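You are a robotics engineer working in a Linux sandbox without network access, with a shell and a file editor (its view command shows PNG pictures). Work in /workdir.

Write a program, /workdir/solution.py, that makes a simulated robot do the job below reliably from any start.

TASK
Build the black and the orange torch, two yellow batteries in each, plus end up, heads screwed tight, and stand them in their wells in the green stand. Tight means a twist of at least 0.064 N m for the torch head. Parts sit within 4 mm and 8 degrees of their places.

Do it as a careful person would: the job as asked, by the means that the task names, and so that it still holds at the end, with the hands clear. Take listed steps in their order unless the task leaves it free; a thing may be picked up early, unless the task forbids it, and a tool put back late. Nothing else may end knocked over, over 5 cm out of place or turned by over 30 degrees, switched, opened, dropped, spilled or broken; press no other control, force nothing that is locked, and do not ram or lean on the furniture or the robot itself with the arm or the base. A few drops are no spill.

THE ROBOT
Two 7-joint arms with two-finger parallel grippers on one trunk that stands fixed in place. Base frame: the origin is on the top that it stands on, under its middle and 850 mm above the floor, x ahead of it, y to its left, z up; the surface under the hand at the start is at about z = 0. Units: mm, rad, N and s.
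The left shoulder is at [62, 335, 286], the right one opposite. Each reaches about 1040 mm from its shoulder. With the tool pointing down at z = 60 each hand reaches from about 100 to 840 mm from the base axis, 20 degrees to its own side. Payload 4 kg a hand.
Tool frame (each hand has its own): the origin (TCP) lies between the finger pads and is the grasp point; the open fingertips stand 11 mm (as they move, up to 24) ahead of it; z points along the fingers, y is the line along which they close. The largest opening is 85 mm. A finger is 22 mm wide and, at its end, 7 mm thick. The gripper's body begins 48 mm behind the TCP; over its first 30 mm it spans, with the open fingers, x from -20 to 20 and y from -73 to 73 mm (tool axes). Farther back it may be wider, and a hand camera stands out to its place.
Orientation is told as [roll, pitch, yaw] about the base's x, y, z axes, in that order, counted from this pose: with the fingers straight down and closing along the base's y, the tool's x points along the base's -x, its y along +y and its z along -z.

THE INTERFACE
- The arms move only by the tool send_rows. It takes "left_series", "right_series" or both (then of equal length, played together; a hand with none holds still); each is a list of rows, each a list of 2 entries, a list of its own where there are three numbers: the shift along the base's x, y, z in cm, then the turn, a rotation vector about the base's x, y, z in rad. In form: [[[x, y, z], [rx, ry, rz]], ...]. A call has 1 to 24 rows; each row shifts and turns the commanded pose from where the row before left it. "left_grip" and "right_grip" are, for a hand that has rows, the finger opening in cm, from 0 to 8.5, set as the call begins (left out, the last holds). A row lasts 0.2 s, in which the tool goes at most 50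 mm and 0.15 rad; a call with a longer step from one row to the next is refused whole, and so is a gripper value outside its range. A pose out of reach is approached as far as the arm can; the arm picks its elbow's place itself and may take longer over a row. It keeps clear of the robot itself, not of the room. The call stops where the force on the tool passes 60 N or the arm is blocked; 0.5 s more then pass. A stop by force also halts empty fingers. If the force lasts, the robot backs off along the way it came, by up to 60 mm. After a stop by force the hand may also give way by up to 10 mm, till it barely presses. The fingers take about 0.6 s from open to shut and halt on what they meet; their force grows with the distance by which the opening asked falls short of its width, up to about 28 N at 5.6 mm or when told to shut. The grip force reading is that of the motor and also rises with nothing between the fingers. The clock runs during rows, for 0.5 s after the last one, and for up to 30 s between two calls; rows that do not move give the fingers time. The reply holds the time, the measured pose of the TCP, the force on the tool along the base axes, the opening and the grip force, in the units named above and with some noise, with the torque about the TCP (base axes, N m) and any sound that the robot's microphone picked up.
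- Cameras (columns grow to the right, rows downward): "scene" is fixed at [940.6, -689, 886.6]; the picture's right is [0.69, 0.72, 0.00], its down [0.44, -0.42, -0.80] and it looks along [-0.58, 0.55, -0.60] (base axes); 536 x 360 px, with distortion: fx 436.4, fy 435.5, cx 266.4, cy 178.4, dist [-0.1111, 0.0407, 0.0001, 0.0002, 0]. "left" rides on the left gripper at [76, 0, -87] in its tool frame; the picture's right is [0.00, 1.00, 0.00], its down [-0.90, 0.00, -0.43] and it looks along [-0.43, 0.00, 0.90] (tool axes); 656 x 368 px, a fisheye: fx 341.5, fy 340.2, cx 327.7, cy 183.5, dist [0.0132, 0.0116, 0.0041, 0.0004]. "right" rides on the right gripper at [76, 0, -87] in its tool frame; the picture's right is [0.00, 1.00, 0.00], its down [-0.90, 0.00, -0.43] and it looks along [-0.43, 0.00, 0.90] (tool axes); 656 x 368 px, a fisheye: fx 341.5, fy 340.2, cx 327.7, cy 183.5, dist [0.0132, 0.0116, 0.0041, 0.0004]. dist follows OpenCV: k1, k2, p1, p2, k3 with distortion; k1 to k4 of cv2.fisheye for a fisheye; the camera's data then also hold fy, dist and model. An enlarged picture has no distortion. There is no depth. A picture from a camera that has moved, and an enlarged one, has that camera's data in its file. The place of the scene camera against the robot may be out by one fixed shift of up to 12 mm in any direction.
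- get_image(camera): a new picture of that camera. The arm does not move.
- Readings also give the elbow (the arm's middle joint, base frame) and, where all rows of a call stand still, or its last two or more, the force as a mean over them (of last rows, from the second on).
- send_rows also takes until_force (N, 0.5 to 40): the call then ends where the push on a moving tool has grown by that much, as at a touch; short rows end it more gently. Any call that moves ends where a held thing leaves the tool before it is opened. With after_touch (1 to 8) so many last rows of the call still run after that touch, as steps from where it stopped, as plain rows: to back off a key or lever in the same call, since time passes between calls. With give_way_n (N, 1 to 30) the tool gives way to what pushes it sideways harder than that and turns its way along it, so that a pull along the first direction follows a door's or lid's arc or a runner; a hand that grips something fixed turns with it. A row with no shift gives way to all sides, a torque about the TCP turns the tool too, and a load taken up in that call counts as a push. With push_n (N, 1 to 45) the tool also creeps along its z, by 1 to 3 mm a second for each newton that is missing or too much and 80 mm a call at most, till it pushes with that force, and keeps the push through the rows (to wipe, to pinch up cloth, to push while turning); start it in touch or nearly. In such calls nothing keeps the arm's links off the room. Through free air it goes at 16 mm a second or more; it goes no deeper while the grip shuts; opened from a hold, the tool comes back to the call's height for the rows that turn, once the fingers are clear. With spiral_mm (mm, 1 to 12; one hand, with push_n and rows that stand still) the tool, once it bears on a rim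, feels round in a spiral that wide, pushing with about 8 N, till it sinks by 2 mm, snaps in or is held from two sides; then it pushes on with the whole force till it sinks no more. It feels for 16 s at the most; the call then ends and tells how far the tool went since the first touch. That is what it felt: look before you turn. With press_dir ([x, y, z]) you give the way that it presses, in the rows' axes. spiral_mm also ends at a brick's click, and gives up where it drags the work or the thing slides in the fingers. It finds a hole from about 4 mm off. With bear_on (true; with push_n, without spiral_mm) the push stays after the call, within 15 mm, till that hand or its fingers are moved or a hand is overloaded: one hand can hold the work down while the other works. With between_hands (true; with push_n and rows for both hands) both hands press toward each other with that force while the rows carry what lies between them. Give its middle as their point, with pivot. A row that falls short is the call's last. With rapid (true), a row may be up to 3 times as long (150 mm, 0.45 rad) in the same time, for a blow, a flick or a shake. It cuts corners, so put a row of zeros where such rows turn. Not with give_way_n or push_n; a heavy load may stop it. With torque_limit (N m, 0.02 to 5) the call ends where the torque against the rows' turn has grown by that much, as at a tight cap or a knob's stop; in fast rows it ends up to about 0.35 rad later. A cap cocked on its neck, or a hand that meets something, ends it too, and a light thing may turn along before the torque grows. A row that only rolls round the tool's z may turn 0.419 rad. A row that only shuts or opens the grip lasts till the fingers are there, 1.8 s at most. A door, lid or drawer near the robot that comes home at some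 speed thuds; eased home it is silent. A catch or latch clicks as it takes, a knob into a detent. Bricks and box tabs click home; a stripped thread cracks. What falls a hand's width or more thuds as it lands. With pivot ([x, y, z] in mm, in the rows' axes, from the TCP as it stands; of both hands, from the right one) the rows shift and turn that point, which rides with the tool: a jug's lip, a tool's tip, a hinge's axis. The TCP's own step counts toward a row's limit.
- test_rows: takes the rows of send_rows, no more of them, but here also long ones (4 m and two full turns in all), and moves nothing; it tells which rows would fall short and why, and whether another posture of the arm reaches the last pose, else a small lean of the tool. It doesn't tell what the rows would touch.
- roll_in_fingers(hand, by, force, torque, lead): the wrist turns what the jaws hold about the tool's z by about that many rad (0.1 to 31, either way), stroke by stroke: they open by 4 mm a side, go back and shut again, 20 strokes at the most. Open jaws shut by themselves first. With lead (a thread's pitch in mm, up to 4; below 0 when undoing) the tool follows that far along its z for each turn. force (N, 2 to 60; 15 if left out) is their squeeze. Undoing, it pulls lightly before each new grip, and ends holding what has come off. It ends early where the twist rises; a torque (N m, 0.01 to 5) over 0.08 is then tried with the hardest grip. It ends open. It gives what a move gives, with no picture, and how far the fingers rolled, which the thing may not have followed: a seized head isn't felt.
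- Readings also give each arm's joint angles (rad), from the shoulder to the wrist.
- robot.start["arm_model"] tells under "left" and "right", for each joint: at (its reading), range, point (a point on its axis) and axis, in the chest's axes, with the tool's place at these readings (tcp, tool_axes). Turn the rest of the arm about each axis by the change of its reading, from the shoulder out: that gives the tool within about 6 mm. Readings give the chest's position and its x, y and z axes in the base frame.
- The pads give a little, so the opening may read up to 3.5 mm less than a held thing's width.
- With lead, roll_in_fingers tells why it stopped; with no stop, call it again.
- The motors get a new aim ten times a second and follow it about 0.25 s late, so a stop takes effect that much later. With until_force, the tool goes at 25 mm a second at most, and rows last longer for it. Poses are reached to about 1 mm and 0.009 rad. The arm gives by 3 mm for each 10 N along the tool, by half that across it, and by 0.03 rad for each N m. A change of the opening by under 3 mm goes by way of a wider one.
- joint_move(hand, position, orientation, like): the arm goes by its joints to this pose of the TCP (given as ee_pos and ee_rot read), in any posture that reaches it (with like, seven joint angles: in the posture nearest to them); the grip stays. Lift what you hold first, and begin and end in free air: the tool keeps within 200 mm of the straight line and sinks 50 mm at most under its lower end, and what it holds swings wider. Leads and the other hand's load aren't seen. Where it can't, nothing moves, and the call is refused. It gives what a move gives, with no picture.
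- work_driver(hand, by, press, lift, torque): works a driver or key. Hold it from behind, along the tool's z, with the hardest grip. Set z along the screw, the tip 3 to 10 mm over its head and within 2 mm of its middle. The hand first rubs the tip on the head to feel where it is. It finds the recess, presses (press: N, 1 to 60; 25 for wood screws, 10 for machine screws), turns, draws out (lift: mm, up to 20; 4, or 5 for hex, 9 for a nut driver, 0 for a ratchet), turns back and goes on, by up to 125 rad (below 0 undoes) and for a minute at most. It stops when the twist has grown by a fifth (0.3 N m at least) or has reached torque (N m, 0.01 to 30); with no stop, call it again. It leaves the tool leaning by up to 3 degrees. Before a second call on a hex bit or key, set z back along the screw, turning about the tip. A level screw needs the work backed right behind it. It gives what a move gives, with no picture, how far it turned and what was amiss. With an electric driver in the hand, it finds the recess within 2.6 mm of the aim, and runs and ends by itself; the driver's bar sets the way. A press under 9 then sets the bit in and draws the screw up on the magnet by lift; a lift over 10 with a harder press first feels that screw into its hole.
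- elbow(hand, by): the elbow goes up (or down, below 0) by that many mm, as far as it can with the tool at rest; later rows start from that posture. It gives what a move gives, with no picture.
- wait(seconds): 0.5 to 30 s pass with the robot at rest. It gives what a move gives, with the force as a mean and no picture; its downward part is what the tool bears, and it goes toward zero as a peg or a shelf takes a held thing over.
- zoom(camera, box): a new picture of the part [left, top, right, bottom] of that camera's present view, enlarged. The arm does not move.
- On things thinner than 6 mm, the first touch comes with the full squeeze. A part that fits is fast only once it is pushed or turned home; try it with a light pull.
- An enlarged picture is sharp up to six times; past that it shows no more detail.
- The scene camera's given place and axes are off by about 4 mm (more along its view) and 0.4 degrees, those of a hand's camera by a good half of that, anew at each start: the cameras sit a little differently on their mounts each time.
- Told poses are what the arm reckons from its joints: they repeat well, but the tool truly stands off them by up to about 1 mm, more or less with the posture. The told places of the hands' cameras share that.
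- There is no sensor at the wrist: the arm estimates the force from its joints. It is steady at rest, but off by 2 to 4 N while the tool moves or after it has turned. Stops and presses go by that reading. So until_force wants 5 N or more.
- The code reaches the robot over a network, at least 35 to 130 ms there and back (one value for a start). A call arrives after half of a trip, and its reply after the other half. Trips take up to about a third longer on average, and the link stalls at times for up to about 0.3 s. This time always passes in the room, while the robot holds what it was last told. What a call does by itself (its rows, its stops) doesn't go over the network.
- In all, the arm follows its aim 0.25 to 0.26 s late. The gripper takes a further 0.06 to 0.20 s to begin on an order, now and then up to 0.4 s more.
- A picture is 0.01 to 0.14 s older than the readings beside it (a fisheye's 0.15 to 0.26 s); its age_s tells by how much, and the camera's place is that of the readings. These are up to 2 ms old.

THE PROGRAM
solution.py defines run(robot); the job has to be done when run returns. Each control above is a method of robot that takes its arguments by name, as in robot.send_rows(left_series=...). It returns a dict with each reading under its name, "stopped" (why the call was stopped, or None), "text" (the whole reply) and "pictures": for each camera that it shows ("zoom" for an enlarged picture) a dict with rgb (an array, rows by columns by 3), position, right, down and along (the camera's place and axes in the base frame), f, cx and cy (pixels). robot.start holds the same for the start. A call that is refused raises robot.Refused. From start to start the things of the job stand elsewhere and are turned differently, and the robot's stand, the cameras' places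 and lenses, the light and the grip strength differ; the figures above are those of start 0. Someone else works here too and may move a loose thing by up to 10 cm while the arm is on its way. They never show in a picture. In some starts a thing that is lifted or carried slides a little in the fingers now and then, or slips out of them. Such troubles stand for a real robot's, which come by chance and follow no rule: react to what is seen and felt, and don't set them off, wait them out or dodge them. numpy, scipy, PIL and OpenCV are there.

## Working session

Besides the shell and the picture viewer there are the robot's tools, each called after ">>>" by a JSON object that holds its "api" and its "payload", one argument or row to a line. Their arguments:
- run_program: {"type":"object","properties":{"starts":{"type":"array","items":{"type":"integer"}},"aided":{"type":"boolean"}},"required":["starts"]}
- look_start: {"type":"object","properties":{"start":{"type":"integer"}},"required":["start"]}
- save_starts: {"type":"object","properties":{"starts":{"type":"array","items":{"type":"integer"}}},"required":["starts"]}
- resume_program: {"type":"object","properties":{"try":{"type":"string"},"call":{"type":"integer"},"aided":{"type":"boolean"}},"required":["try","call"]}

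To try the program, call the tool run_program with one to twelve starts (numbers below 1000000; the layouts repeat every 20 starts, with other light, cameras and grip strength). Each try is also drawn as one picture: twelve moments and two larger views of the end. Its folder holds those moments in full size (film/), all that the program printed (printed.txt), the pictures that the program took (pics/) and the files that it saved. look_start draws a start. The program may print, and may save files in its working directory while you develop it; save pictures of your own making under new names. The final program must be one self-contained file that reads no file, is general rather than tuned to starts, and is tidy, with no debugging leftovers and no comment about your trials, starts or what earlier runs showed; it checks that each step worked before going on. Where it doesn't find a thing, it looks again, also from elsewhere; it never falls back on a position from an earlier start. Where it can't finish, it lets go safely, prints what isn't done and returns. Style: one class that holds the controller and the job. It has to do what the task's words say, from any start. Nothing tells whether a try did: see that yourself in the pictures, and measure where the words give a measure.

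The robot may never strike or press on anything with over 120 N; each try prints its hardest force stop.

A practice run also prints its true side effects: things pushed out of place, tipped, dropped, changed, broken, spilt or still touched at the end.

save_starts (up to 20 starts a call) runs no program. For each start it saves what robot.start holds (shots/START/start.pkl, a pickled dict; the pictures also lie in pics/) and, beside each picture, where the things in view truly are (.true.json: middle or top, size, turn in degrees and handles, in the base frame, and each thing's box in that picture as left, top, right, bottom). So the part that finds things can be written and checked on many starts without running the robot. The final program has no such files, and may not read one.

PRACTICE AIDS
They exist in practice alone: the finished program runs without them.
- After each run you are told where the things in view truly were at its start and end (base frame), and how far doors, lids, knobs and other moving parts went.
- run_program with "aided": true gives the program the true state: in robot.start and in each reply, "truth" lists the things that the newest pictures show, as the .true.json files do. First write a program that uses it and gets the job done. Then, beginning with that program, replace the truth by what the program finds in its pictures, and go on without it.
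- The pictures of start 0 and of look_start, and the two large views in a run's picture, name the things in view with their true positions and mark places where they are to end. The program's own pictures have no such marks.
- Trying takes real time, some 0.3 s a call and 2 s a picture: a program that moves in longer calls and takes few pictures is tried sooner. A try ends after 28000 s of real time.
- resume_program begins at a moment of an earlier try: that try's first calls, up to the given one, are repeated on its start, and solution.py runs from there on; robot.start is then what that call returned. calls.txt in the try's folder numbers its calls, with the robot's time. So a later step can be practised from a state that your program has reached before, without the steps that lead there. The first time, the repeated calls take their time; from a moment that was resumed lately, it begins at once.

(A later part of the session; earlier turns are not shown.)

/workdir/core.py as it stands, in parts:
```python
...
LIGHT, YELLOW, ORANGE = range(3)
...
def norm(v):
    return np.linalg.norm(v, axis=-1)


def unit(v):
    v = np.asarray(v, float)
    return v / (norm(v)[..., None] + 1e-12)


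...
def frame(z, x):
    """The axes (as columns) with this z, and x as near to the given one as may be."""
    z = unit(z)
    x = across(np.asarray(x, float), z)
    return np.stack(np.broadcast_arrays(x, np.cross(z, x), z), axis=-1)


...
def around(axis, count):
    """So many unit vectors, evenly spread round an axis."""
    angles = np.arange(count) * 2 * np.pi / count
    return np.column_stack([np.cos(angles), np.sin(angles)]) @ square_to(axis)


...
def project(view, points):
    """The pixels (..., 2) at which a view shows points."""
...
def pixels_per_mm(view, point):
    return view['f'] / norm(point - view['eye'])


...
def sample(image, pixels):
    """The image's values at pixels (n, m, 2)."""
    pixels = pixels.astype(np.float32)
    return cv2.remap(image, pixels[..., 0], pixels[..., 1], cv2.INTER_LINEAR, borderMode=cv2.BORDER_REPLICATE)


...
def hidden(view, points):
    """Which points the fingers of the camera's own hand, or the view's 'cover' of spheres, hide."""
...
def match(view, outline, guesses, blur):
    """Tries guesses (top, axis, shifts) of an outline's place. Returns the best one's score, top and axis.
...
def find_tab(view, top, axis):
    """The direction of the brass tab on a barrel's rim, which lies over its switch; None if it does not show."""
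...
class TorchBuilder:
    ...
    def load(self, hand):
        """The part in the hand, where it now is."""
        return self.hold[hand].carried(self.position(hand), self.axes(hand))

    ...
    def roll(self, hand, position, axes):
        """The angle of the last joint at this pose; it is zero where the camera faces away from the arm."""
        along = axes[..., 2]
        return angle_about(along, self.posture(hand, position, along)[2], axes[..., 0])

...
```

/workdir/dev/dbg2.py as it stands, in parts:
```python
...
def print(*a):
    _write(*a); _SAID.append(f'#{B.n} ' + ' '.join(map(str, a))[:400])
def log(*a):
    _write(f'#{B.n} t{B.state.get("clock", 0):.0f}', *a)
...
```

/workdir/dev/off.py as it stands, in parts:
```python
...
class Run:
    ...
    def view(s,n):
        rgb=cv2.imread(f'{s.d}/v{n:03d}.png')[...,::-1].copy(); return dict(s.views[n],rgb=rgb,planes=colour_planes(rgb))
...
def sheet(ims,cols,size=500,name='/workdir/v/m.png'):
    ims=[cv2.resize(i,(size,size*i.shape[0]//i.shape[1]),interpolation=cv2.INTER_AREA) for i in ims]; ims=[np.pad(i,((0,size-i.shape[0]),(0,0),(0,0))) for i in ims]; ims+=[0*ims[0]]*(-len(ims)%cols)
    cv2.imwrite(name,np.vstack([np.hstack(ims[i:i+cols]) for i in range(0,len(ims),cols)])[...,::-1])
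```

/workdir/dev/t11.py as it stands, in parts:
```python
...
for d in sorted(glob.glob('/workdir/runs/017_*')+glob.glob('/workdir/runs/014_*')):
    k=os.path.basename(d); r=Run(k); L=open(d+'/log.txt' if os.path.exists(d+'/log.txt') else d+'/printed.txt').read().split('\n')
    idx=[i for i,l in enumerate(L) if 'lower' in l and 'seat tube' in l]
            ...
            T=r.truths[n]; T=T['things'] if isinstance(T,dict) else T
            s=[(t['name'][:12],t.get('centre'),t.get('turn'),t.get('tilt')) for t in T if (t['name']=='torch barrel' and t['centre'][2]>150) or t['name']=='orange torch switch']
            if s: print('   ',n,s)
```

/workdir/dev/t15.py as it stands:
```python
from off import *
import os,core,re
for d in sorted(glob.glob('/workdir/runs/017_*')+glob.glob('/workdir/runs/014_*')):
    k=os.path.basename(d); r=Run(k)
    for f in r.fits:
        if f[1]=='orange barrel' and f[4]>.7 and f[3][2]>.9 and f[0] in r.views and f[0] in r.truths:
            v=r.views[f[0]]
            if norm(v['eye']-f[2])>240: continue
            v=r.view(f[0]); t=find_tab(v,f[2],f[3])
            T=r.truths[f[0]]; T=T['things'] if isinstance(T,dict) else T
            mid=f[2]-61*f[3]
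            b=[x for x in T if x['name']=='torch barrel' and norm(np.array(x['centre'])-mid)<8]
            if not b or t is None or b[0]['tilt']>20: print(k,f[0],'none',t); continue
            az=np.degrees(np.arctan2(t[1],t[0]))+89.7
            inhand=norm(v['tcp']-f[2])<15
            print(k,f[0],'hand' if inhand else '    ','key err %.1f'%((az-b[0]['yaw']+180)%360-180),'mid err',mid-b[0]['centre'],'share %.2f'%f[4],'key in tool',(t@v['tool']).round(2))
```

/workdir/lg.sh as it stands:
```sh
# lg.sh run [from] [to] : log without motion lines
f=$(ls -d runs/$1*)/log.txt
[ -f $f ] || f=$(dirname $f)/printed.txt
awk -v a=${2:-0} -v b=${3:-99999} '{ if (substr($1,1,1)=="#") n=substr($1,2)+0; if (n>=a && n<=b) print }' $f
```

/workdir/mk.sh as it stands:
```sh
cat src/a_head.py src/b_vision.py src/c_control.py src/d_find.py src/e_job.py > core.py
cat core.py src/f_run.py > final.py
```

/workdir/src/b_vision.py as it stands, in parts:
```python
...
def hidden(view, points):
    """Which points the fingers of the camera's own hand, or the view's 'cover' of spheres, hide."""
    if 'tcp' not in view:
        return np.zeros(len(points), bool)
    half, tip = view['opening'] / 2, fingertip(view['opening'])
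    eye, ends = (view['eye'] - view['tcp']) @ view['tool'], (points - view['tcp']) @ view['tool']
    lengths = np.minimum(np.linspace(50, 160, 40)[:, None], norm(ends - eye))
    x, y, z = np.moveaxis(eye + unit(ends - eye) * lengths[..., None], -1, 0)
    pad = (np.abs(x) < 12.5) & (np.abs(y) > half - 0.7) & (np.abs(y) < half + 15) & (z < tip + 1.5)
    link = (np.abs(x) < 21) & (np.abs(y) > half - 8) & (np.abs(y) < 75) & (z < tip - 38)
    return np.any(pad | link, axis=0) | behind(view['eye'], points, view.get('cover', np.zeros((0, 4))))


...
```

```bash
cd /workdir && for k in 53 54 56 58 59 61 65; do echo == $k; sh lg.sh 017_start$k | awk '/mount_barrel orange/{p=1} /load_batteries orange/{p=0} p' | awk '/ lower /{q=1} q' | grep -v "fit \|confirm\|sits" | head -14 | cut -c1-150; done
```

```text
== 53
#188 t320    lower right <seat tube [390.99 215.51 208.28]> 95.00
#189 t325         send r n24 p[396.2, 204.6, 290.0] F[-1.5, -1.1, -0.2] w32.8 g38.7 e10 q[1.0, 0.6, -0.0, 1.1, 0.1, 1.2, 2.2] {'until_force': 5} 
#190 t328         send r n24 p[395.4, 206.9, 274.1] F[0.2, 4.2, -0.5] w32.8 g38.4 e10 q[1.0, 0.6, -0.0, 1.1, 0.1, 1.2, 2.2] {'until_force': 5} STOP st
#191 t330         send r n18 p[395.0, 207.9, 265.5] F[-1.0, -0.8, 2.6] w32.8 g39.1 e11 q[1.0, 0.6, -0.0, 1.1, 0.1, 1.2, 2.2] {'until_force': 5} STOP s
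#192 t331         send r n14 p[394.8, 207.9, 265.4] F[2.6, 4.5, 0.2] w32.8 g38.7 e12 q[1.0, 0.6, -0.0, 1.1, 0.1, 1.2, 2.2] {'until_force': 5} STOP sto
#193 t333         send r n14 p[394.8, 207.8, 265.4] F[-0.5, -1.0, 2.5] w32.8 g38.4 e12 q[1.0, 0.6, -0.0, 1.1, 0.1, 1.2, 2.2] {'until_force': 5} STOP s
#193 t333     = 67.77
#193 t333    feel_in right <seat tube [390.99 215.51 208.28]>
#194 t340         send r n3 p[391.7, 213.6, 233.3] F[-1.5, -3.0, -0.6] w32.8 g39.2 e12 q {'push_n': 4, 'spiral_mm': 4} STOP stopped in row 3 (right ha
#194 t340         >> ['the right tool went since the first touch: [-3.2, 6.0, -32.4]']
#195 t341         send r n1 p[391.6, 213.6, 233.2] F[-2.3, -3.7, -1.2] w48.7 g0.0 e12 q {'right_grip': 4.9} 
#196 t342         send r n3 p[394.9, 208.2, 277.4] F[-2.6, -1.4, 0.7] w48.7 g0.0 e13 q  
#197 t343         send r n3 p[411.7, 200.1, 310.8] F[-1.9, -3.0, -0.3] w48.7 g0.1 e11 q  
#198 t343     = True
== 54
#188 t299    lower right <seat tube [341.46 214.85 208.17]> 95.00
#189 t301         send r n24 p[349.2, 199.9, 329.9] F[0.9, -0.3, 1.9] w32.9 g30.5 e8 q[1.1, 0.6, -0.0, 1.0, 0.1, 1.3, 2.1] {'until_force': 5} STOP sto
#190 t303         send r n24 p[349.5, 200.9, 325.7] F[-0.8, -1.2, -0.1] w32.9 g30.3 e8 q[1.1, 0.6, -0.0, 1.0, 0.1, 1.3, 2.1] {'until_force': 5} STOP s
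#191 t304         send r n24 p[349.5, 200.5, 325.6] F[-0.2, -0.4, 0.7] w32.9 g31.2 e9 q[1.1, 0.6, -0.0, 1.0, 0.1, 1.3, 2.1] {'until_force': 5} STOP st
#191 t304     = 6.64
#191 t304    feel_in right <seat tube [341.46 214.85 208.17]>
#192 t314         send r n3 p[347.5, 203.9, 278.7] F[1.1, -1.7, 1.6] w32.9 g30.9 e11 q {'push_n': 4, 'spiral_mm': 4} STOP stopped in row 3 (right hand
#192 t314         >> ['the right tool went since the first touch: [-2.2, 3.3, -47.3]']
#192 t314    lower right <seat tube [341.46 214.85 208.17]> 95.00
#193 t315         send r n21 p[347.3, 203.5, 277.6] F[0.3, 0.4, -0.3] w32.9 g30.7 e11 q[1.1, 0.6, -0.0, 1.2, 0.1, 1.1, 2.0] {'until_force': 5} STOP st
#193 t315     = 54.65
#193 t315    feel_in right <seat tube [341.46 214.85 208.17]>
#194 t330         send r n3 p[342.7, 211.7, 232.1] F[0.6, 0.7, -0.3] w32.9 g30.9 e12 q {'push_n': 4, 'spiral_mm': 4} STOP stopped in row 3 (right hand
#194 t330         >> ['the right tool went since the first touch: [-1.6, 2.4, -3.5]']
== 56
#194 t299    lower right <seat tube [391.47 165.68 208.09]> 95.00
#195 t304         send r n24 p[398.6, 155.3, 289.5] F[1.4, -0.6, 0.5] w31.9 g42.0 e41 q[0.8, 0.7, -0.3, 0.9, 0.1, 1.5, 1.5] {'until_force': 5} 
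#196 t309         send r n24 p[394.9, 160.3, 243.4] F[-1.8, 1.5, 0.9] w31.9 g42.0 e42 q[0.8, 0.7, -0.3, 1.1, 0.0, 1.3, 1.5] {'until_force': 5} 
#197 t310         send r n3 p[394.7, 161.2, 238.4] F[-2.8, 2.4, 0.1] w31.9 g41.7 e42 q {'until_force': 5} 
#197 t310     = 92.51
#198 t311         send r n1 p[395.8, 160.9, 238.4] F[-1.5, 0.8, -1.9] w48.6 g0.0 e42 q {'right_grip': 4.9} 
#199 t312         send r n3 p[398.7, 154.8, 282.9] F[-2.1, 1.2, -0.1] w48.6 g0.2 e40 q  
#200 t314         send r n4 p[419.2, 153.7, 310.8] F[-2.2, 0.9, -1.7] w48.6 g0.1 e33 q[0.9, 0.7, -0.3, 0.8, 0.2, 1.6, 1.7]  
#201 t314     = True
#201 t314    = True
== 58
#189 t303    lower right <seat tube [390.81 214.41 208.52]> 95.00
#190 t305         send r n24 p[398.8, 199.3, 329.3] F[0.1, -1.3, 4.1] w32.7 g41.0 e32 q[0.9, 0.6, -0.2, 1.0, 0.2, 1.3, 2.2] {'until_force': 5} STOP st
#191 t306         send r n24 p[398.5, 199.3, 329.3] F[0.0, 0.4, -1.3] w32.7 g41.3 e33 q[0.9, 0.6, -0.2, 1.0, 0.2, 1.3, 2.2] {'until_force': 5} STOP st
#191 t306     = 3.23
#191 t306    feel_in right <seat tube [390.81 214.41 208.52]>
#192 t317         send r n3 p[395.2, 206.0, 260.3] F[-0.8, 0.2, -0.8] w32.7 g41.1 e37 q {'push_n': 4, 'spiral_mm': 4} 
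#192 t317         >> ['the right tool went since the first touch: [-3.4, 7.0, -69.0]']
#192 t317    lower right <seat tube [390.81 214.41 208.52]> 95.00
#193 t320         send r n12 p[393.9, 208.4, 242.2] F[1.4, 2.1, -1.3] w32.7 g40.3 e38 q[0.9, 0.6, -0.2, 1.2, 0.3, 1.0, 2.1] {'until_force': 5} STOP st
#194 t321         send r n3 p[393.9, 209.0, 239.8] F[0.7, 0.5, 1.9] w32.7 g41.5 e38 q {'until_force': 5} 
#194 t321     = 93.25
#195 t322         send r n1 p[393.6, 209.0, 238.6] F[0.6, -1.3, -2.7] w48.8 g0.1 e38 q {'right_grip': 4.9} 
#196 t323         send r n3 p[396.9, 203.4, 284.8] F[-0.5, -0.8, -2.7] w48.8 g0.0 e38 q  
#197 t325         send r n4 p[413.3, 198.4, 312.1] F[0.4, 0.3, -0.9] w48.8 g0.1 e31 q[0.9, 0.7, -0.2, 0.8, 0.2, 1.4, 2.0]  
== 59
#189 t298    lower right <seat tube [341.09 266.22 208.7 ]> 95.00
#190 t303         send r n24 p[347.3, 255.3, 290.6] F[-0.2, 0.4, 0.5] w32.0 g43.6 e0 q[1.2, 0.6, 0.0, 1.0, 0.0, 1.2, -0.7] {'until_force': 5} 
#191 t308         send r n24 p[344.1, 259.9, 242.8] F[0.2, 0.0, -1.1] w32.0 g43.9 e1 q[1.2, 0.7, 0.0, 1.1, 0.0, 1.0, -0.8] {'until_force': 5} 
#192 t310         send r n3 p[344.0, 261.0, 236.4] F[-0.9, 0.9, 1.0] w32.0 g43.6 e1 q {'until_force': 5} 
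#192 t310     = 96.90
#193 t311         send r n1 p[344.4, 260.9, 236.2] F[-0.3, 0.9, 1.4] w48.8 g0.1 e1 q {'right_grip': 4.9} 
#194 t312         send r n3 p[347.5, 254.9, 281.8] F[-1.1, 0.5, -0.4] w48.8 g0.1 e1 q  
#195 t313         send r n4 p[351.5, 254.7, 296.5] F[-0.3, -0.3, 0.2] w48.8 g0.1 e1 q[1.1, 0.7, 0.0, 0.8, -0.1, 1.4, -0.9]  
#196 t313     = True
#196 t313    = True
== 61
#180 t284    lower right <seat tube [391.02 165.61 208.33]> 95.00
#181 t289         send r n24 p[396.6, 154.1, 300.5] F[-3.8, 2.0, 2.4] w32.8 g28.9 e8 q[0.9, 0.7, -0.0, 0.9, -0.1, 1.5, 2.0] {'until_force': 5} STOP st
#182 t294         send r n24 p[393.8, 159.2, 253.3] F[2.6, 2.7, 0.8] w32.8 g29.1 e9 q[0.9, 0.7, -0.0, 1.1, -0.1, 1.3, 2.0] {'until_force': 5} 
#183 t296         send r n9 p[392.5, 161.5, 234.9] F[-0.7, 2.1, 0.7] w32.8 g28.4 e9 q[0.9, 0.7, -0.0, 1.1, -0.1, 1.3, 2.0] {'until_force': 5} 
#183 t296     = 95.98
#184 t298         send r n1 p[393.6, 160.8, 234.8] F[-0.8, -1.5, -0.1] w48.7 g0.1 e10 q {'right_grip': 4.9} 
#185 t299         send r n3 p[396.7, 155.2, 280.0] F[0.0, -0.2, -2.3] w48.7 g0.2 e10 q  
#186 t300         send r n3 p[418.4, 152.4, 308.4] F[-1.1, 0.0, -0.8] w48.7 g0.0 e1 q  
#187 t300     = True
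#187 t300    = True
== 65
#189 t305    lower left <seat tube [340.87 266.81 208.82]> 95.00
#190 t310         send l n24 p[347.6, 256.6, 287.3] F[-0.7, 0.0, 0.8] w32.4 g35.7 e1 q[0.5, 0.1, 0.2, 1.9, 0.1, 1.3, -1.3] {'until_force': 5} 
#191 t316         send l n24 p[344.8, 261.7, 239.6] F[-2.4, -0.4, -0.1] w32.4 g35.8 e4 q[0.5, 0.1, 0.2, 2.0, 0.1, 1.2, -1.3] {'until_force': 5} 
#192 t317         send l n3 p[344.3, 262.4, 233.3] F[-2.0, 0.2, 0.2] w32.4 g35.4 e4 q {'until_force': 5} 
#192 t317     = 96.53
#193 t318         send l n1 p[344.8, 262.1, 233.5] F[-0.3, 0.3, 0.1] w49.2 g0.1 e4 q {'left_grip': 4.9} 
#194 t319         send l n3 p[347.9, 256.7, 278.6] F[-0.7, -1.1, -0.7] w49.2 g0.0 e1 q  
#195 t321         send l n4 p[325.0, 244.9, 314.3] F[-0.8, -0.3, 0.9] w49.2 g0.1 e15 q[0.5, -0.1, 0.2, 1.9, -0.0, 1.3, -1.4]  
#196 t321     = True
#196 t321    = True
```

```bash
cd /workdir/dev && cat > t16.py <<'E'
from off import *
import os,re
num=lambda s: np.array([float(x) for x in re.findall(r'-?\d+\.?\d*',s)])
ims=[]
for d in sorted(glob.glob('/workdir/runs/017_*')+glob.glob('/workdir/runs/014_*')):
    k=os.path.basename(d); r=Run(k)
    f=d+'/log.txt' if os.path.exists(d+'/log.txt') else d+'/printed.txt'
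    key=None; G=None; ex=None
    for l in open(f):
        m=re.match(r'#(\d+)',l); n=int(m[1]) if m else 0
        if ' key [' in l: key=num(l.split('key')[1]); ex=n
        if '= <grasp' in l: G=frame(num(l.split(' z[')[1].split(']')[0]),num(l.split(' x[')[1].split(']')[0]))
        if 'hold <orange barrel' in l and n in r.truths and key is not None:
            v=r.view(n); F=[f for f in r.fits if f[0]==n][0]
            # exact examine key
            Fe=[f for f in r.fits if f[0]==ex][0]; ke=find_tab(r.view(ex),Fe[2],Fe[3])
            if ke is None: continue
            T=r.truths[n]; T=T['things'] if isinstance(T,dict) else T
            mid=F[2]-61*F[3]
            b=[x for x in T if x['name']=='torch barrel' and norm(np.array(x['centre'])-mid)<8]
            sw=[x for x in T if x['name']=='orange torch switch']
            if not b: continue
            p=v['tool']@G.T@ke; t=find_tab(v,F[2],F[3])
            e=lambda t: (np.degrees(np.arctan2(t[1],t[0]))+89.7-b[0]['yaw']+180)%360-180 if t is not None else np.nan
            print(k,n,'prior err %.1f  seen err %.1f'%(e(p),e(t)),'prior in tool',(G.T@ke).round(2))
            c=project(v,F[2]).astype(int); s=int(28*pixels_per_mm(v,F[2])); im=np.pad(v['rgb'],((s,s),(s,s),(0,0)))[c[1]:c[1]+2*s,c[0]:c[0]+2*s]
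            im=np.clip(im*(200/np.percentile(im,97)),0,255).astype(np.uint8); cv2.putText(im,f'{k[-2:]} {n}',(5,20),0,.7,(255,0,255),2); ims.append(im)
sheet(ims,5,300)
E
python3 t16.py
```

```text
014_start40 178 prior err -1.3  seen err -65.9 prior in tool [-0.13  0.99  0.04]
014_start40 184 prior err 57.1  seen err -72.3 prior in tool [ 0.79  0.61 -0.  ]
014_start40 204 prior err -0.5  seen err nan prior in tool [0.56 0.83 0.  ]
014_start42 161 prior err 0.3  seen err nan prior in tool [-0.14  0.99 -0.  ]
014_start43 169 prior err 0.7  seen err nan prior in tool [-0.51 -0.85 -0.14]
014_start44 166 prior err 82.1  seen err 113.1 prior in tool [-0.61 -0.77  0.17]
014_start44 176 prior err 82.1  seen err 130.4 prior in tool [-0.61 -0.77  0.17]
014_start44 186 prior err 39.0  seen err 168.5 prior in tool [ 0.1 -1.   0. ]
014_start44 204 prior err 52.2  seen err 166.2 prior in tool [-0.16 -0.99  0.  ]
014_start44 214 prior err 52.7  seen err 164.6 prior in tool [-0.16 -0.99  0.  ]
014_start44 223 prior err 83.0  seen err 172.8 prior in tool [-0.63 -0.77  0.  ]
014_start44 241 prior err 83.7  seen err 164.1 prior in tool [-0.63 -0.77  0.  ]
014_start44 251 prior err 84.0  seen err 151.9 prior in tool [-0.63 -0.77  0.  ]
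014_start44 261 prior err 69.2  seen err 167.0 prior in tool [-0.41 -0.91  0.  ]
014_start44 277 prior err 71.0  seen err 104.7 prior in tool [-0.41 -0.91  0.  ]
014_start47 166 prior err -0.3  seen err -2.3 prior in tool [ 0.85 -0.18 -0.49]
014_start47 175 prior err -0.5  seen err -0.4 prior in tool [ 0.85 -0.18 -0.49]
017_start53 184 prior err 0.8  seen err 1.1 prior in tool [ 0.97  0.02 -0.26]
017_start54 185 prior err -0.2  seen err 1.8 prior in tool [ 0.97 -0.05 -0.25]
017_start55 237 prior err -2.9  seen err -4.7 prior in tool [-0.77  0.64 -0.  ]
017_start56 191 prior err 1.0  seen err 1.3 prior in tool [ 0.71 -0.71  0.  ]
017_start58 185 prior err -0.4  seen err -0.8 prior in tool [ 0.97  0.03 -0.26]
017_start59 186 prior err 0.5  seen err 0.2 prior in tool [-0.94 -0.24 -0.25]
017_start61 176 prior err -0.9  seen err -0.0 prior in tool [ 0.91 -0.42 -0.  ]
017_start64 188 prior err 0.5  seen err -43.1 prior in tool [-0.1   0.99  0.03]
017_start64 208 prior err -163.9  seen err nan prior in tool [-0.15 -0.99  0.04]
017_start64 227 prior err 1.1  seen err -0.5 prior in tool [-0.82 -0.54 -0.21]
017_start65 184 prior err 1.9  seen err 7.1 prior in tool [-0.66 -0.75 -0.  ]
```

View /workdir/v/m.png

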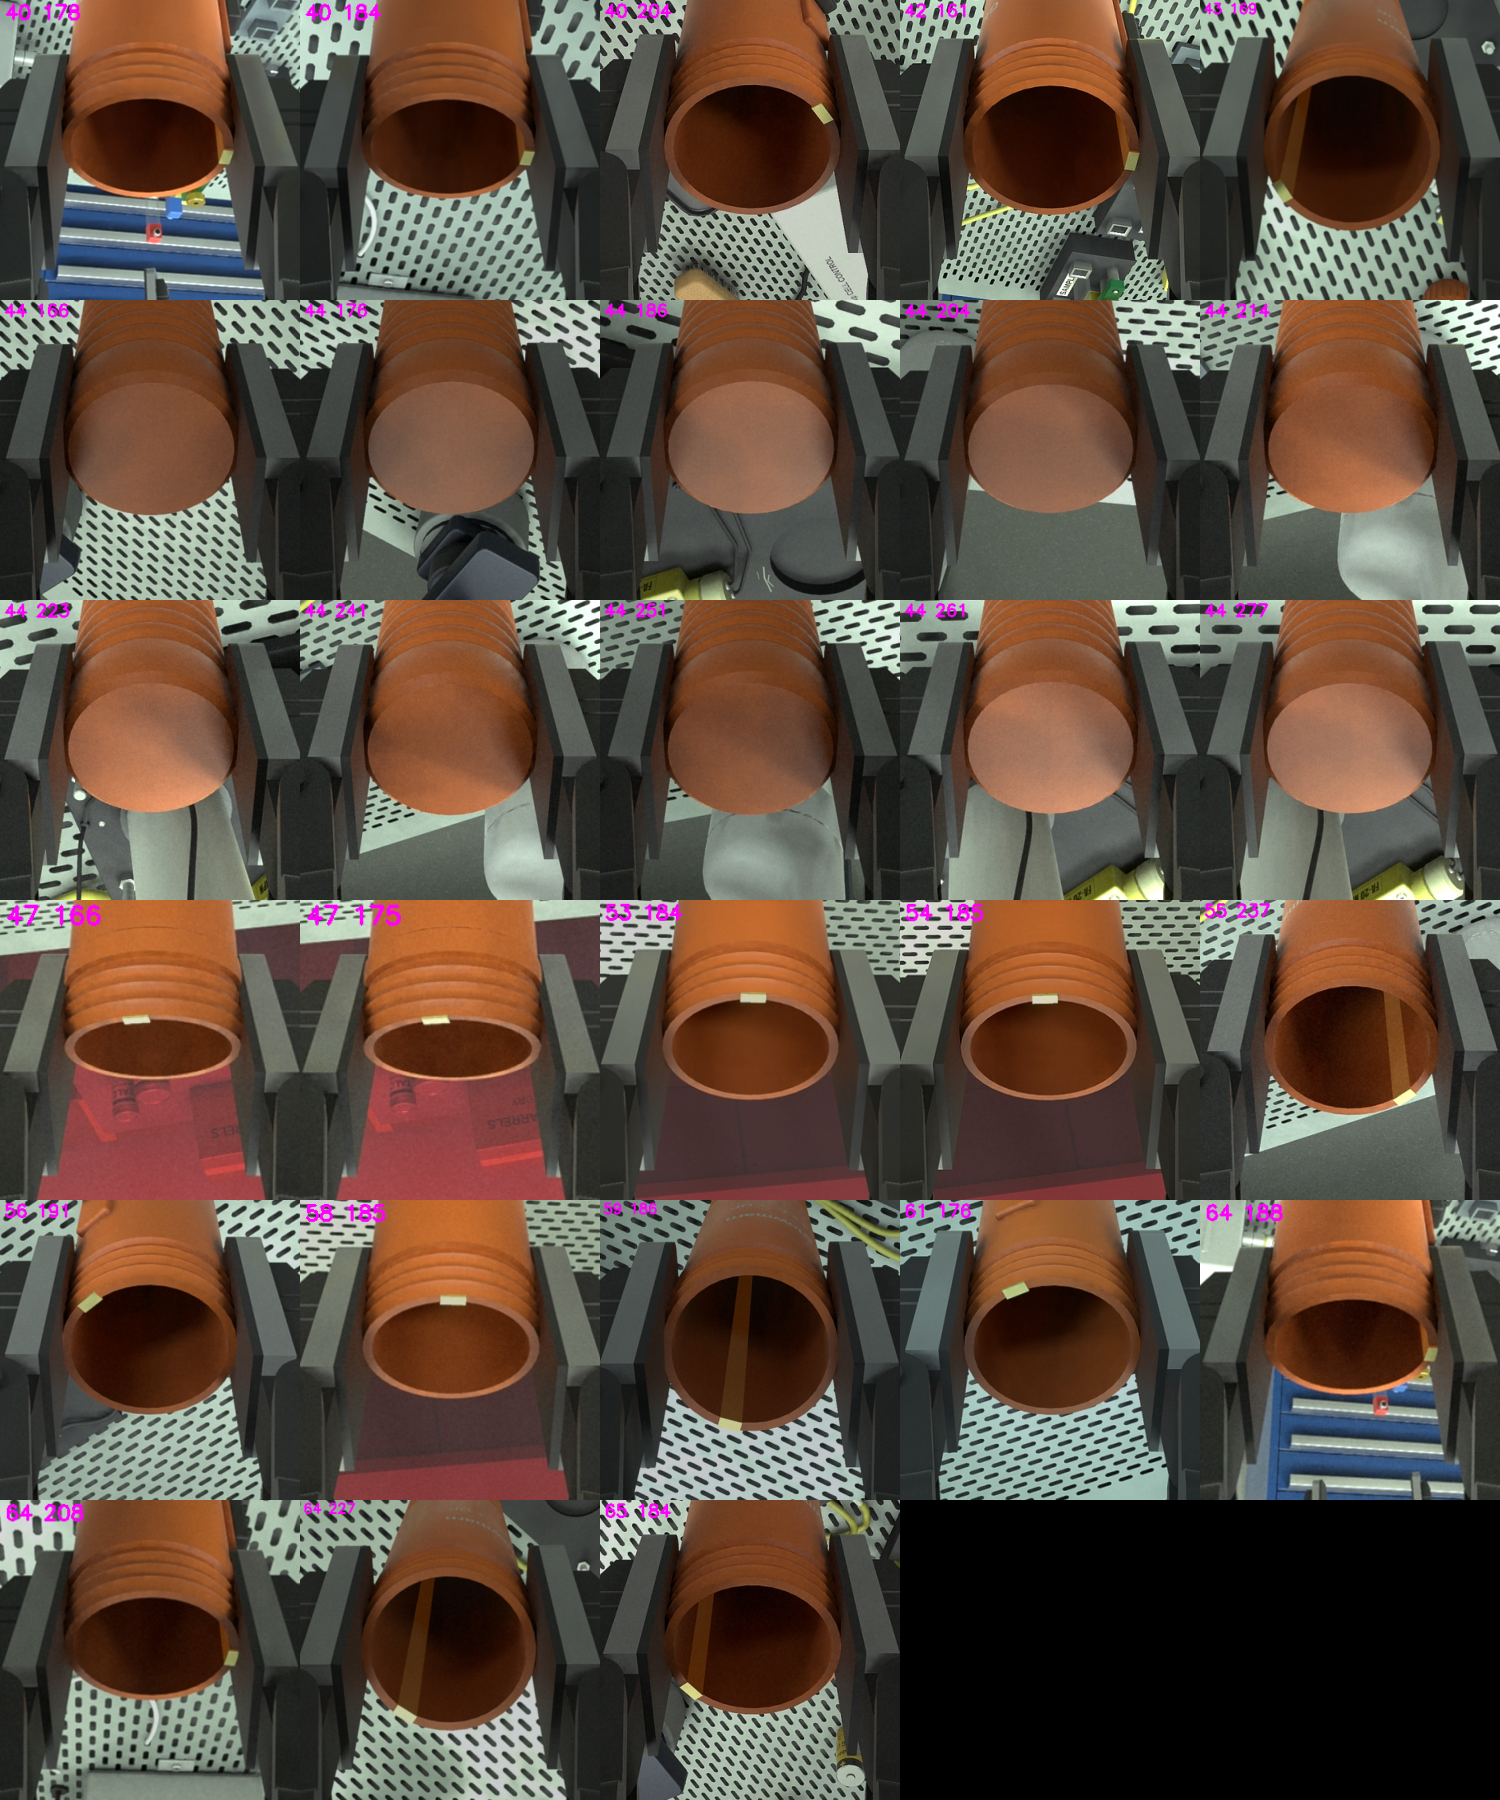

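```bash
cd /workdir && cp -r src src_bak2 && python3 - <<'E'
import re
p='src/b_vision.py'; s=open(p).read()
s=s.replace("link = (np.abs(x) < 21) & (np.abs(y) > half - 8) & (np.abs(y) < 75) & (z < tip - 38)",
"link = (np.abs(x) < 21) & (np.abs(y) > half - 8 * (z < tip - 52)) & (np.abs(y) < 75) & (z < tip - 38)")
open(p,'w').write(s)
E
sh mk.sh; cd dev; python3 t16.py | grep -v start44; python3 t15.py | grep -v "hand\|none" | cut -c1-50
```

```text
014_start40 178 prior err -1.3  seen err -65.9 prior in tool [-0.13  0.99  0.04]
014_start40 184 prior err 57.1  seen err -72.3 prior in tool [ 0.79  0.61 -0.  ]
014_start40 204 prior err -0.5  seen err -0.4 prior in tool [0.56 0.83 0.  ]
014_start42 161 prior err 0.3  seen err -1.3 prior in tool [-0.14  0.99 -0.  ]
014_start43 169 prior err 0.7  seen err 4.8 prior in tool [-0.51 -0.85 -0.14]
014_start47 166 prior err -0.3  seen err -2.3 prior in tool [ 0.85 -0.18 -0.49]
014_start47 175 prior err -0.5  seen err -0.4 prior in tool [ 0.85 -0.18 -0.49]
017_start53 184 prior err 0.8  seen err 1.1 prior in tool [ 0.97  0.02 -0.26]
017_start54 185 prior err -0.2  seen err 1.8 prior in tool [ 0.97 -0.05 -0.25]
017_start55 237 prior err -2.9  seen err -0.6 prior in tool [-0.77  0.64 -0.  ]
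017_start56 191 prior err 1.0  seen err 1.3 prior in tool [ 0.71 -0.71  0.  ]
017_start58 185 prior err -0.4  seen err -0.8 prior in tool [ 0.97  0.03 -0.26]
017_start59 186 prior err 0.5  seen err 0.2 prior in tool [-0.94 -0.24 -0.25]
017_start61 176 prior err -0.9  seen err -0.0 prior in tool [ 0.91 -0.42 -0.  ]
017_start64 188 prior err 0.5  seen err 0.9 prior in tool [-0.1   0.99  0.03]
017_start64 208 prior err -163.9  seen err -1.3 prior in tool [-0.15 -0.99  0.04]
017_start64 227 prior err 1.1  seen err -0.5 prior in tool [-0.82 -0.54 -0.21]
017_start65 184 prior err 1.9  seen err 2.3 prior in tool [-0.66 -0.75 -0.  ]
014_start40 169      key err -1.0 mid err [ 0.64  
014_start40 195      key err -1.3 mid err [-0.19 -
014_start42 152      key err -0.4 mid err [-0.78  
014_start43 160      key err 0.6 mid err [-0.25  0
014_start47 159      key err -0.3 mid err [-1.   -
017_start52 183      key err -1.0 mid err [-1.12 -
017_start53 171      key err 0.7 mid err [ 0.35  0
017_start54 174      key err -0.4 mid err [-0.76 -
017_start55 226      key err -0.3 mid err [-1.18 -
017_start56 180      key err 0.7 mid err [-0.34 -0
017_start58 173      key err -1.0 mid err [-0.2  -
017_start59 175      key err -0.3 mid err [ 0.38  
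017_start61 163      key err -0.7 mid err [ 0.37  
017_start64 175      key err -0.3 mid err [-0.03 -
017_start64 217      key err 0.1 mid err [ 0.98  1
017_start65 173      key err 0.8 mid err [ 0.21 -0
```

```bash
cd /workdir/dev && cat > t17.py <<'E'
from off import *
import os,re
def tab2(view, top, axis, colour):
    directions = around(axis, 360)
    points = top + np.array([14.3, 14.8, 15.3])[:, None, None] * directions
    plane = view['planes'][LIGHT] if colour == 'black' else -view['planes'][ORANGE]
    values = sample(plane, project(view, points)).min(axis=0).astype(float)
    values[hidden(view, points[1])] = np.nan
    def window(first,last): return np.mean([np.roll(values,-k) for k in range(first,last+1)],axis=0)
    rise, fall = window(-7,-3)-window(-16,-12), window(3,7)-window(12,16)
    score=np.nan_to_num(np.minimum(rise,fall),nan=-1)
    peak=np.argmax(score)
    near=np.arange(peak-16,peak+17)%360
    v=values[near]; v=v-np.linspace(v[:3].mean(),v[-3:].mean(),len(v))
    w=np.clip(v/np.median(v[10:-10])-0.3,0,0.4)
    second=score[directions@directions[peak]<0.9].max()
    return unit(w@directions[near]),score[peak],second
for d in sorted(glob.glob('/workdir/runs/017_*')+glob.glob('/workdir/runs/014_*')):
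    k=os.path.basename(d); r=Run(k); out=[]
    for f in r.fits:
        if f[1] in('orange barrel','black rim') and f[4]>.7 and f[3][2]>.9 and f[0] in r.views and f[0] in r.truths and f[5]==1:
            v=r.views[f[0]]
            if norm(v['eye']-f[2])>240 or (f[1]=='black rim' and f[0]>48): continue
            v=r.view(f[0]); t,s,s2=tab2(v,f[2],f[3],f[1].split()[0]); t0=find_tab(v,f[2],f[3])
            T=r.truths[f[0]]; T=T['things'] if isinstance(T,dict) else T
            mid=f[2]-61*f[3]
            b=[x for x in T if x['name']=='torch barrel' and norm(np.array(x['centre'])-mid)<12]
            if not b: continue
            e=lambda t: (np.degrees(np.arctan2(t[1],t[0]))+89.7-b[0]['yaw']+180)%360-180 if t is not None else np.nan
            out.append('%s%d%s %.1f(%.1f) %.2f/%.2f'%(f[1][0],f[0],'h' if norm(v['tcp']-f[2])<15 else '',e(t),e(t0),s,s2))
    print(k[-2:],' | '.join(out[:12]))
E
python3 t17.py 2>&1 | grep -v Warn
```

```text
40 o169 -0.9(-1.0) 0.20/0.00 | o178h -2.0(-65.9) 0.13/0.03 | o184h -2.8(-72.3) 0.15/0.02 | o195 -1.4(-1.3) 0.22/0.00 | o204h -1.7(-0.4) 0.23/0.01
41 b31 -0.4(0.1) 0.42/0.01 | b33 -0.1(0.1) 0.52/0.01 | b35 -0.8(-0.7) 0.50/0.02 | b37 0.3(0.1) 0.40/0.01 | b39 0.6(0.2) 0.43/0.01
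42 b37 -0.4(0.0) 0.43/0.01 | b39 -0.7(-0.6) 0.49/0.01 | b41 -1.1(-1.5) 0.51/0.02 | b43 -0.3(0.1) 0.44/0.01 | b45 -0.1(0.2) 0.45/0.01 | o152 -0.8(-0.4) 0.24/0.00 | o161h -0.7(-1.3) 0.06/0.00
43 b37 0.9(1.1) 0.39/0.01 | b41 -0.7(-0.9) 0.42/0.01 | b43 -2.7(-2.5) 0.40/0.01 | b45 -2.0(-2.0) 0.36/0.01 | o158 -59.4(nan) 0.02/0.00 | o160 0.9(0.6) 0.26/0.00 | o169h 1.6(4.8) 0.23/0.00
44 o166h -28.9(113.1) 0.02/0.01 | o176h -169.3(130.4) 0.02/0.01 | o186h 178.3(174.6) 0.01/0.01 | o204h -9.5(168.8) 0.02/0.01 | o214h -162.1(167.1) 0.03/0.01 | o223h -160.5(178.6) 0.03/0.01 | o241h 30.5(166.3) 0.03/0.02 | o251h nan(151.9) 0.03/0.01 | o261h -2.5(177.5) 0.01/0.01 | o277h -2.3(101.2) 0.01/0.01
45 b37 0.9(1.4) 0.47/0.01 | b39 1.6(1.9) 0.48/0.02 | b41 -0.5(-0.6) 0.48/0.02 | b43 -1.4(-1.8) 0.47/0.01 | b45 -1.4(-1.8) 0.39/0.01
46 
47 b36 -0.4(-0.3) 0.37/0.01 | b38 -1.0(-1.1) 0.41/0.00 | b40 -1.4(-1.8) 0.46/0.01 | b42 -0.4(0.0) 0.43/0.01 | b44 -0.0(0.1) 0.46/0.01 | o159 -0.4(-0.3) 0.18/0.00 | o166h -1.7(-2.3) 0.13/0.02 | o175h -1.1(-0.4) 0.15/0.01
48 
49 
50 b38 1.6(1.5) 0.45/0.01 | b40 1.4(2.0) 0.45/0.01 | b42 0.8(1.0) 0.44/0.01 | b44 -1.3(-1.4) 0.49/0.01 | b46 -1.1(-1.0) 0.42/0.01
51 b45 -2.2(-2.2) 0.33/0.01 | o192h 54.8(3.8) 0.01/0.01 | o202h -151.8(nan) 0.01/0.01 | o212h -151.8(26.1) 0.01/0.01 | o226h -3.6(12.9) 0.01/0.01 | o235h -19.4(-17.0) 0.02/0.02 | o244h -75.0(nan) 0.01/0.01 | o258h -159.3(5.7) 0.02/0.01 | o268h 50.3(6.6) 0.02/0.01 | o277h 76.0(15.0) 0.02/0.02 | o293h nan(-47.8) 0.03/0.01
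52 o183 -0.9(-1.0) 0.22/0.00
53 b44 -0.3(0.1) 0.48/0.01 | b46 -0.7(-0.2) 0.46/0.01 | b48 -1.0(-1.4) 0.47/0.01 | o171 0.4(0.7) 0.24/0.00 | o184h 0.4(1.1) 0.17/0.01
54 o174 -0.5(-0.4) 0.25/0.00 | o185h 0.9(1.8) 0.16/0.01
55 o226 -0.6(-0.3) 0.24/0.00 | o237h nan(-0.6) 0.16/0.01
56 b47 -0.4(0.1) 0.45/0.01 | o180 0.6(0.7) 0.21/0.00 | o191h 1.5(1.3) 0.29/0.01
57 b40 -0.0(0.2) 0.47/0.00 | b42 -0.1(0.1) 0.52/0.01 | b44 -0.7(-0.4) 0.48/0.02 | b47 0.2(0.1) 0.42/0.02
58 b46 -0.4(0.0) 0.45/0.01 | b48 -0.4(-0.3) 0.48/0.01 | o173 -0.8(-1.0) 0.21/0.00 | o185h -0.7(-0.8) 0.17/0.01
59 b46 -0.4(-0.0) 0.47/0.01 | b48 -0.5(-0.3) 0.54/0.01 | o175 -0.2(-0.3) 0.16/0.00 | o186h -0.1(0.2) 0.17/0.01
60 b46 -0.5(-0.6) 0.47/0.01 | b48 -1.2(-1.2) 0.52/0.01
61 b40 -0.3(0.1) 0.45/0.01 | b42 -0.4(-0.1) 0.50/0.01 | b44 -0.4(0.0) 0.45/0.01 | b47 0.5(0.1) 0.42/0.00 | o163 -0.4(-0.7) 0.23/0.00 | o176h -0.4(-0.0) 0.21/0.01
64 b48 -0.4(0.1) 0.45/0.01 | o175 -0.5(-0.3) 0.21/0.01 | o188h 0.7(0.9) 0.21/0.02 | o208h -1.3(-1.3) 0.18/0.02 | o217 0.2(0.1) 0.21/0.00 | o227h -0.3(-0.5) 0.17/0.01
65 b47 -0.4(-0.2) 0.48/0.01 | o173 0.3(0.8) 0.24/0.00 | o184h 2.3(2.3) 0.17/0.01
```

```bash
cd /workdir && python3 - <<'E'
import pickle,numpy as np
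s=pickle.load(open('shots/0/start.pkl','rb'))
for k,v in s['arm_model']['left'].items(): print(k,v)
print(s['left_ee_pos'],s['left_ee_rot'],s['left_joint angles'],s['chest position'])
E
grep -h "join" runs/017_start5[3-7]/log.txt | head -20 | cut -c1-160; sh lg.sh 017_start57 | tail -32 | cut -c1-260
```

```text
at [0.42254, 0.19897, -0.30194, 1.5132, 0.06039, 1.43728, 2.41554]
range [[-3.05433, 3.05433], [-2.19911, 2.19911], [-3.05433, 3.05433], [0.03491, 2.53073], [-3.05433, 3.05433], [-2.04204, 2.04204], [-3.05433, 3.05433]]
point [[60.0, 330.0, -128.3], [62.2, 334.9, 0.0], [102.8, 323.7, 206.3], [136.5, 301.8, 412.9], [286.7, 159.8, 385.7], [365.1, 89.9, 371.7], [365.2, 89.8, 204.3]]
axis [[0.0, 0.0, -1.0], [0.41, 0.9121, 0.0], [0.1803, -0.0811, 0.9803], [0.6573, 0.7513, -0.0588], [0.7409, -0.6585, -0.132], [0.6644, 0.7473, 0.0011], [0.0015, 0.0001, -1.0]]
slides [False, False, False, False, False, False, False]
tcp [365.5, 89.8, 62.2]
tool_axes [[-1.0, 0.0007, -0.0015], [0.0007, 1.0, 0.0001], [0.0015, 0.0001, -1.0]]
[365.5, 89.6, 347.9] [0.0, -0.001, -0.002] [0.422, 0.199, -0.302, 1.513, 0.061, 1.438, 2.416] [-0.1, -0.1, 286.1]
#20 t18         join l n0 p[279.4, 579.6, 300.9] F[2.5, -4.9, -3.1] w85.3 g0.0 e6 q[-0.9, 0.1, -0.0, 1.8, 0.0, 1.3, 2.0]  
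#21 t21         join r n0 p[290.1, -153.3, 356.7] F[0.7, -0.2, 0.3] w85.3 g0.1 e4 q[0.6, -0.1, -0.1, 1.7, -0.0, 1.4, 2.5]  
#28 t34         join r n0 p[443.2, -317.6, 160.4] F[-0.2, 1.1, -0.1] w85.3 g0.0 e2 q[0.1, 0.4, 0.0, 1.9, -0.0, 0.8, -2.3]  
#40 t52         join r n0 p[279.5, -580.1, 299.3] F[0.0, 1.3, -1.1] w85.3 g0.1 e6 q[-0.9, 0.1, -0.0, 1.8, 0.0, 1.3, 1.3]  
#43 t60         join l n0 p[398.6, 198.2, 339.9] F[-0.3, 0.2, -1.4] w85.3 g0.0 e9 q[0.4, 0.2, -0.1, 1.5, 0.1, 1.5, 2.3]  
#50 t70         join l n0 p[397.8, 208.2, 271.3] F[1.5, -4.3, -3.5] w85.3 g0.1 e4 q[0.4, 0.2, 0.0, 1.7, 0.1, 1.3, -0.9]  
#57 t82         join l n0 p[282.0, 159.6, 123.2] F[0.6, -2.5, -4.1] w46.4 g0.1 e9 q[1.2, 0.4, -0.0, 2.3, 0.7, 0.8, 0.6]  
#110 t157         join l n0 p[376.0, 36.6, 186.9] F[0.6, 5.1, 3.2] w42.8 g38.7 e7 q[0.3, 0.4, -0.0, 2.0, -0.8, 0.9, 1.4]  
#180 t310         join r n0 p[350.2, -17.3, 271.4] F[1.5, -2.2, -1.4] w32.8 g38.7 e9 q[0.7, 0.3, -0.0, 1.6, -0.1, 1.3, 0.4]  
#183 t316         join r n0 p[426.8, 200.2, 370.3] F[1.3, -1.2, -0.1] w32.8 g38.8 e8 q[1.0, 0.7, -0.0, 0.7, 0.1, 1.5, 2.3]  
#201 t352         join r n0 p[279.1, -580.7, 300.2] F[-2.6, -2.4, 1.8] w48.7 g0.1 e2 q[-0.7, 0.1, 0.1, 1.8, -0.0, 1.3, 2.0]  
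#204 t358         join l n0 p[228.5, 250.6, 219.2] F[-2.5, 3.1, 3.6] w46.4 g0.0 e5 q[0.4, -0.2, 0.0, 2.3, -0.0, 1.0, 2.0]  
#206 t363         join l n0 p[166.8, -151.1, 121.3] F[-3.4, 5.5, 3.6] w46.4 g0.0 e6 q[1.4, 0.6, 0.0, 1.6, 0.0, 0.9, 2.1]  
#217 t380         join l n0 p[416.8, 222.8, 310.3] F[-1.2, -1.8, -2.7] w26.0 g38.8 e8 q[0.3, 0.2, -0.0, 1.6, 0.1, 1.4, 2.0]  
#299 t543         join l n0 p[225.8, -9.1, 385.0] F[0.4, 0.9, 0.1] w42.8 g38.4 e9 q[1.3, 0.3, -0.0, 1.3, 0.3, 1.8, 1.5]  
#313 t568         join l n0 p[279.8, 580.6, 300.0] F[4.3, -2.8, -1.5] w59.2 g0.0 e3 q[-0.8, 0.1, 0.1, 1.8, -0.0, 1.3, 1.5]  
#25 t19         join l n0 p[280.2, 580.9, 300.0] F[0.4, 0.9, -2.1] w85.0 g0.0 e7 q[-0.9, 0.1, -0.1, 1.8, 0.0, 1.3, 2.0]  
#26 t21         join r n0 p[289.8, -121.1, 345.6] F[0.3, -2.2, -0.1] w85.0 g0.1 e8 q[0.2, 0.0, -0.5, 1.7, 0.0, 1.4, 2.4]  
#28 t26         join r n0 p[296.8, -120.0, 321.0] F[-0.7, 0.3, -1.5] w85.0 g0.0 e8 q[0.6, 0.0, -0.1, 1.8, 0.0, 1.3, 1.0]  
#34 t37         join r n0 p[394.0, -318.2, 159.7] F[-1.0, -0.4, -2.2] w85.0 g0.1 e2 q[0.1, 0.3, 0.0, 2.1, -0.0, 0.8, -2.3]  
#300 t300         >> ['right hand out of reach, approached as far as the arm can: row 1 (row 1: joint 1 at its end (1 is at the shoulder); short by 14.0 mm and 0.052 rad)']
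#301 t301         send r n7 p[525.8, 63.5, 212.9] F[-2.6, -0.3, -1.0] w42.4 g39.7 e266 q[3.1, -1.0, 1.6, 1.5, 1.1, 1.2, -1.9]  
#301 t301         >> ['right hand out of reach, approached as far as the arm can: row 1 (row 1: joint 1 at its end (1 is at the shoulder); short by 14.0 mm and 0.052 rad)']
#302 t302         send r n7 p[527.1, 62.7, 213.1] F[-4.7, 0.1, -1.1] w42.4 g39.3 e266 q[3.1, -1.0, 1.6, 1.5, 1.1, 1.2, -1.9]  
#302 t302         >> ['right hand out of reach, approached as far as the arm can: row 1 (row 1: joint 1 at its end (1 is at the shoulder); short by 14.0 mm and 0.035 rad)']
#303 t303         send r n7 p[528.0, 63.1, 212.8] F[-3.9, 0.5, -1.3] w42.4 g40.3 e265 q[3.1, -1.0, 1.7, 1.5, 1.1, 1.2, -1.9]  
#303 t303         >> ['right hand out of reach, approached as far as the arm can: row 1 (row 1: joint 1 at its end (1 is at the shoulder); short by 14.0 mm and 0.035 rad)']
#304 t304         send r n7 p[529.0, 63.3, 211.1] F[-5.2, -0.8, 0.0] w42.4 g39.7 e265 q[3.1, -1.0, 1.7, 1.5, 1.1, 1.2, -1.9]  
#304 t304         >> ['right hand out of reach, approached as far as the arm can: row 1 (row 1: joint 1 at its end (1 is at the shoulder); short by 14.0 mm and 0.035 rad)']
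#305 t304         send r n7 p[530.7, 62.5, 211.5] F[-4.7, -1.0, -2.3] w42.4 g39.9 e264 q[3.1, -1.0, 1.7, 1.5, 1.1, 1.2, -1.9]  
#305 t304         >> ['right hand out of reach, approached as far as the arm can: row 1 (row 1: joint 1 at its end (1 is at the shoulder); short by 14.0 mm and 0.052 rad)']
#306 t305         send r n7 p[531.2, 63.1, 211.1] F[-5.1, 0.2, -1.2] w42.4 g39.7 e264 q[3.1, -1.0, 1.7, 1.5, 1.1, 1.2, -1.9]  
#306 t305         >> ['right hand out of reach, approached as far as the arm can: row 1 (row 1: joint 1 at its end (1 is at the shoulder); short by 14.0 mm and 0.052 rad)']
#307 t306         send r n7 p[531.4, 62.3, 211.1] F[-5.8, 1.8, -0.3] w42.4 g40.1 e265 q[3.1, -1.1, 1.7, 1.5, 1.1, 1.2, -1.9]  
#307 t306         >> ['right hand out of reach, approached as far as the arm can: row 1 (row 1: joint 1 at its end (1 is at the shoulder); short by 14.0 mm and 0.052 rad)']
#308 t307         send r n7 p[532.7, 62.5, 209.8] F[-3.4, 0.5, -0.4] w42.4 g39.8 e264 q[3.1, -1.1, 1.7, 1.5, 1.1, 1.2, -1.9]  
#308 t307         >> ['right hand out of reach, approached as far as the arm can: row 1 (row 1: joint 1 at its end (1 is at the shoulder); short by 14.0 mm and 0.035 rad)']
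#309 t308         send r n7 p[533.8, 62.6, 209.9] F[-3.7, 0.4, -1.3] w42.4 g39.0 e264 q[3.1, -1.1, 1.7, 1.5, 1.1, 1.2, -1.9]  
#309 t308         >> ['right hand out of reach, approached as far as the arm can: row 1 (row 1: joint 1 at its end (1 is at the shoulder); short by 14.0 mm and 0.035 rad)']
#310 t308         send r n7 p[535.3, 61.8, 209.5] F[-4.6, -0.5, -1.6] w42.4 g39.9 e265 q[3.1, -1.1, 1.7, 1.5, 1.1, 1.2, -1.9]  
#310 t308         >> ['right hand out of reach, approached as far as the arm can: row 1 (row 1: joint 1 at its end (1 is at the shoulder); short by 14.0 mm and 0.035 rad)']
#311 t309         send r n7 p[535.4, 61.7, 209.1] F[-3.8, 0.0, 0.7] w42.4 g39.7 e263 q[3.1, -1.1, 1.7, 1.5, 1.1, 1.2, -1.9]  
#311 t309         >> ['right hand out of reach, approached as far as the arm can: row 1 (row 1: joint 1 at its end (1 is at the shoulder); short by 14.0 mm and 0.052 rad)']
#312 t310         send r n7 p[537.3, 61.6, 208.6] F[-4.4, -0.8, -0.8] w42.4 g39.5 e267 q[3.1, -1.1, 1.6, 1.5, 1.2, 1.2, -1.9]  
#312 t310         >> ['right hand out of reach, approached as far as the arm can: row 1 (row 1: joint 1 at its end (1 is at the shoulder); short by 14.0 mm and 0.035 rad)']
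#313 t311         send r n7 p[538.2, 61.7, 208.4] F[-3.8, -1.3, -0.7] w42.4 g40.2 e266 q[3.1, -1.1, 1.6, 1.5, 1.2, 1.2, -1.9]  
#313 t311         >> ['right hand out of reach, approached as far as the arm can: row 1 (row 1: joint 1 at its end (1 is at the shoulder); short by 14.0 mm and 0.035 rad)']
no clear way for the right arm
#314 t313         send r n9 p[351.6, -60.7, 299.9] F[-2.7, 0.4, -1.1] w42.4 g39.4 e304 q[2.7, -0.8, 1.2, 1.9, 0.8, 1.4, -2.0]  
#315 t316         send r n9 p[313.7, -343.1, 300.0] F[-3.0, 0.8, -0.7] w42.4 g39.5 e389 q[1.8, -0.9, 0.9, 2.0, 0.7, 1.6, -2.2]  
#316 t318         send r n8 p[279.9, -580.3, 300.1] F[-3.3, 0.1, 1.9] w42.4 g39.6 e355 q[1.3, -0.9, 1.1, 1.8, 0.8, 1.8, -2.0]  
#316 t318 END cpu 11
```

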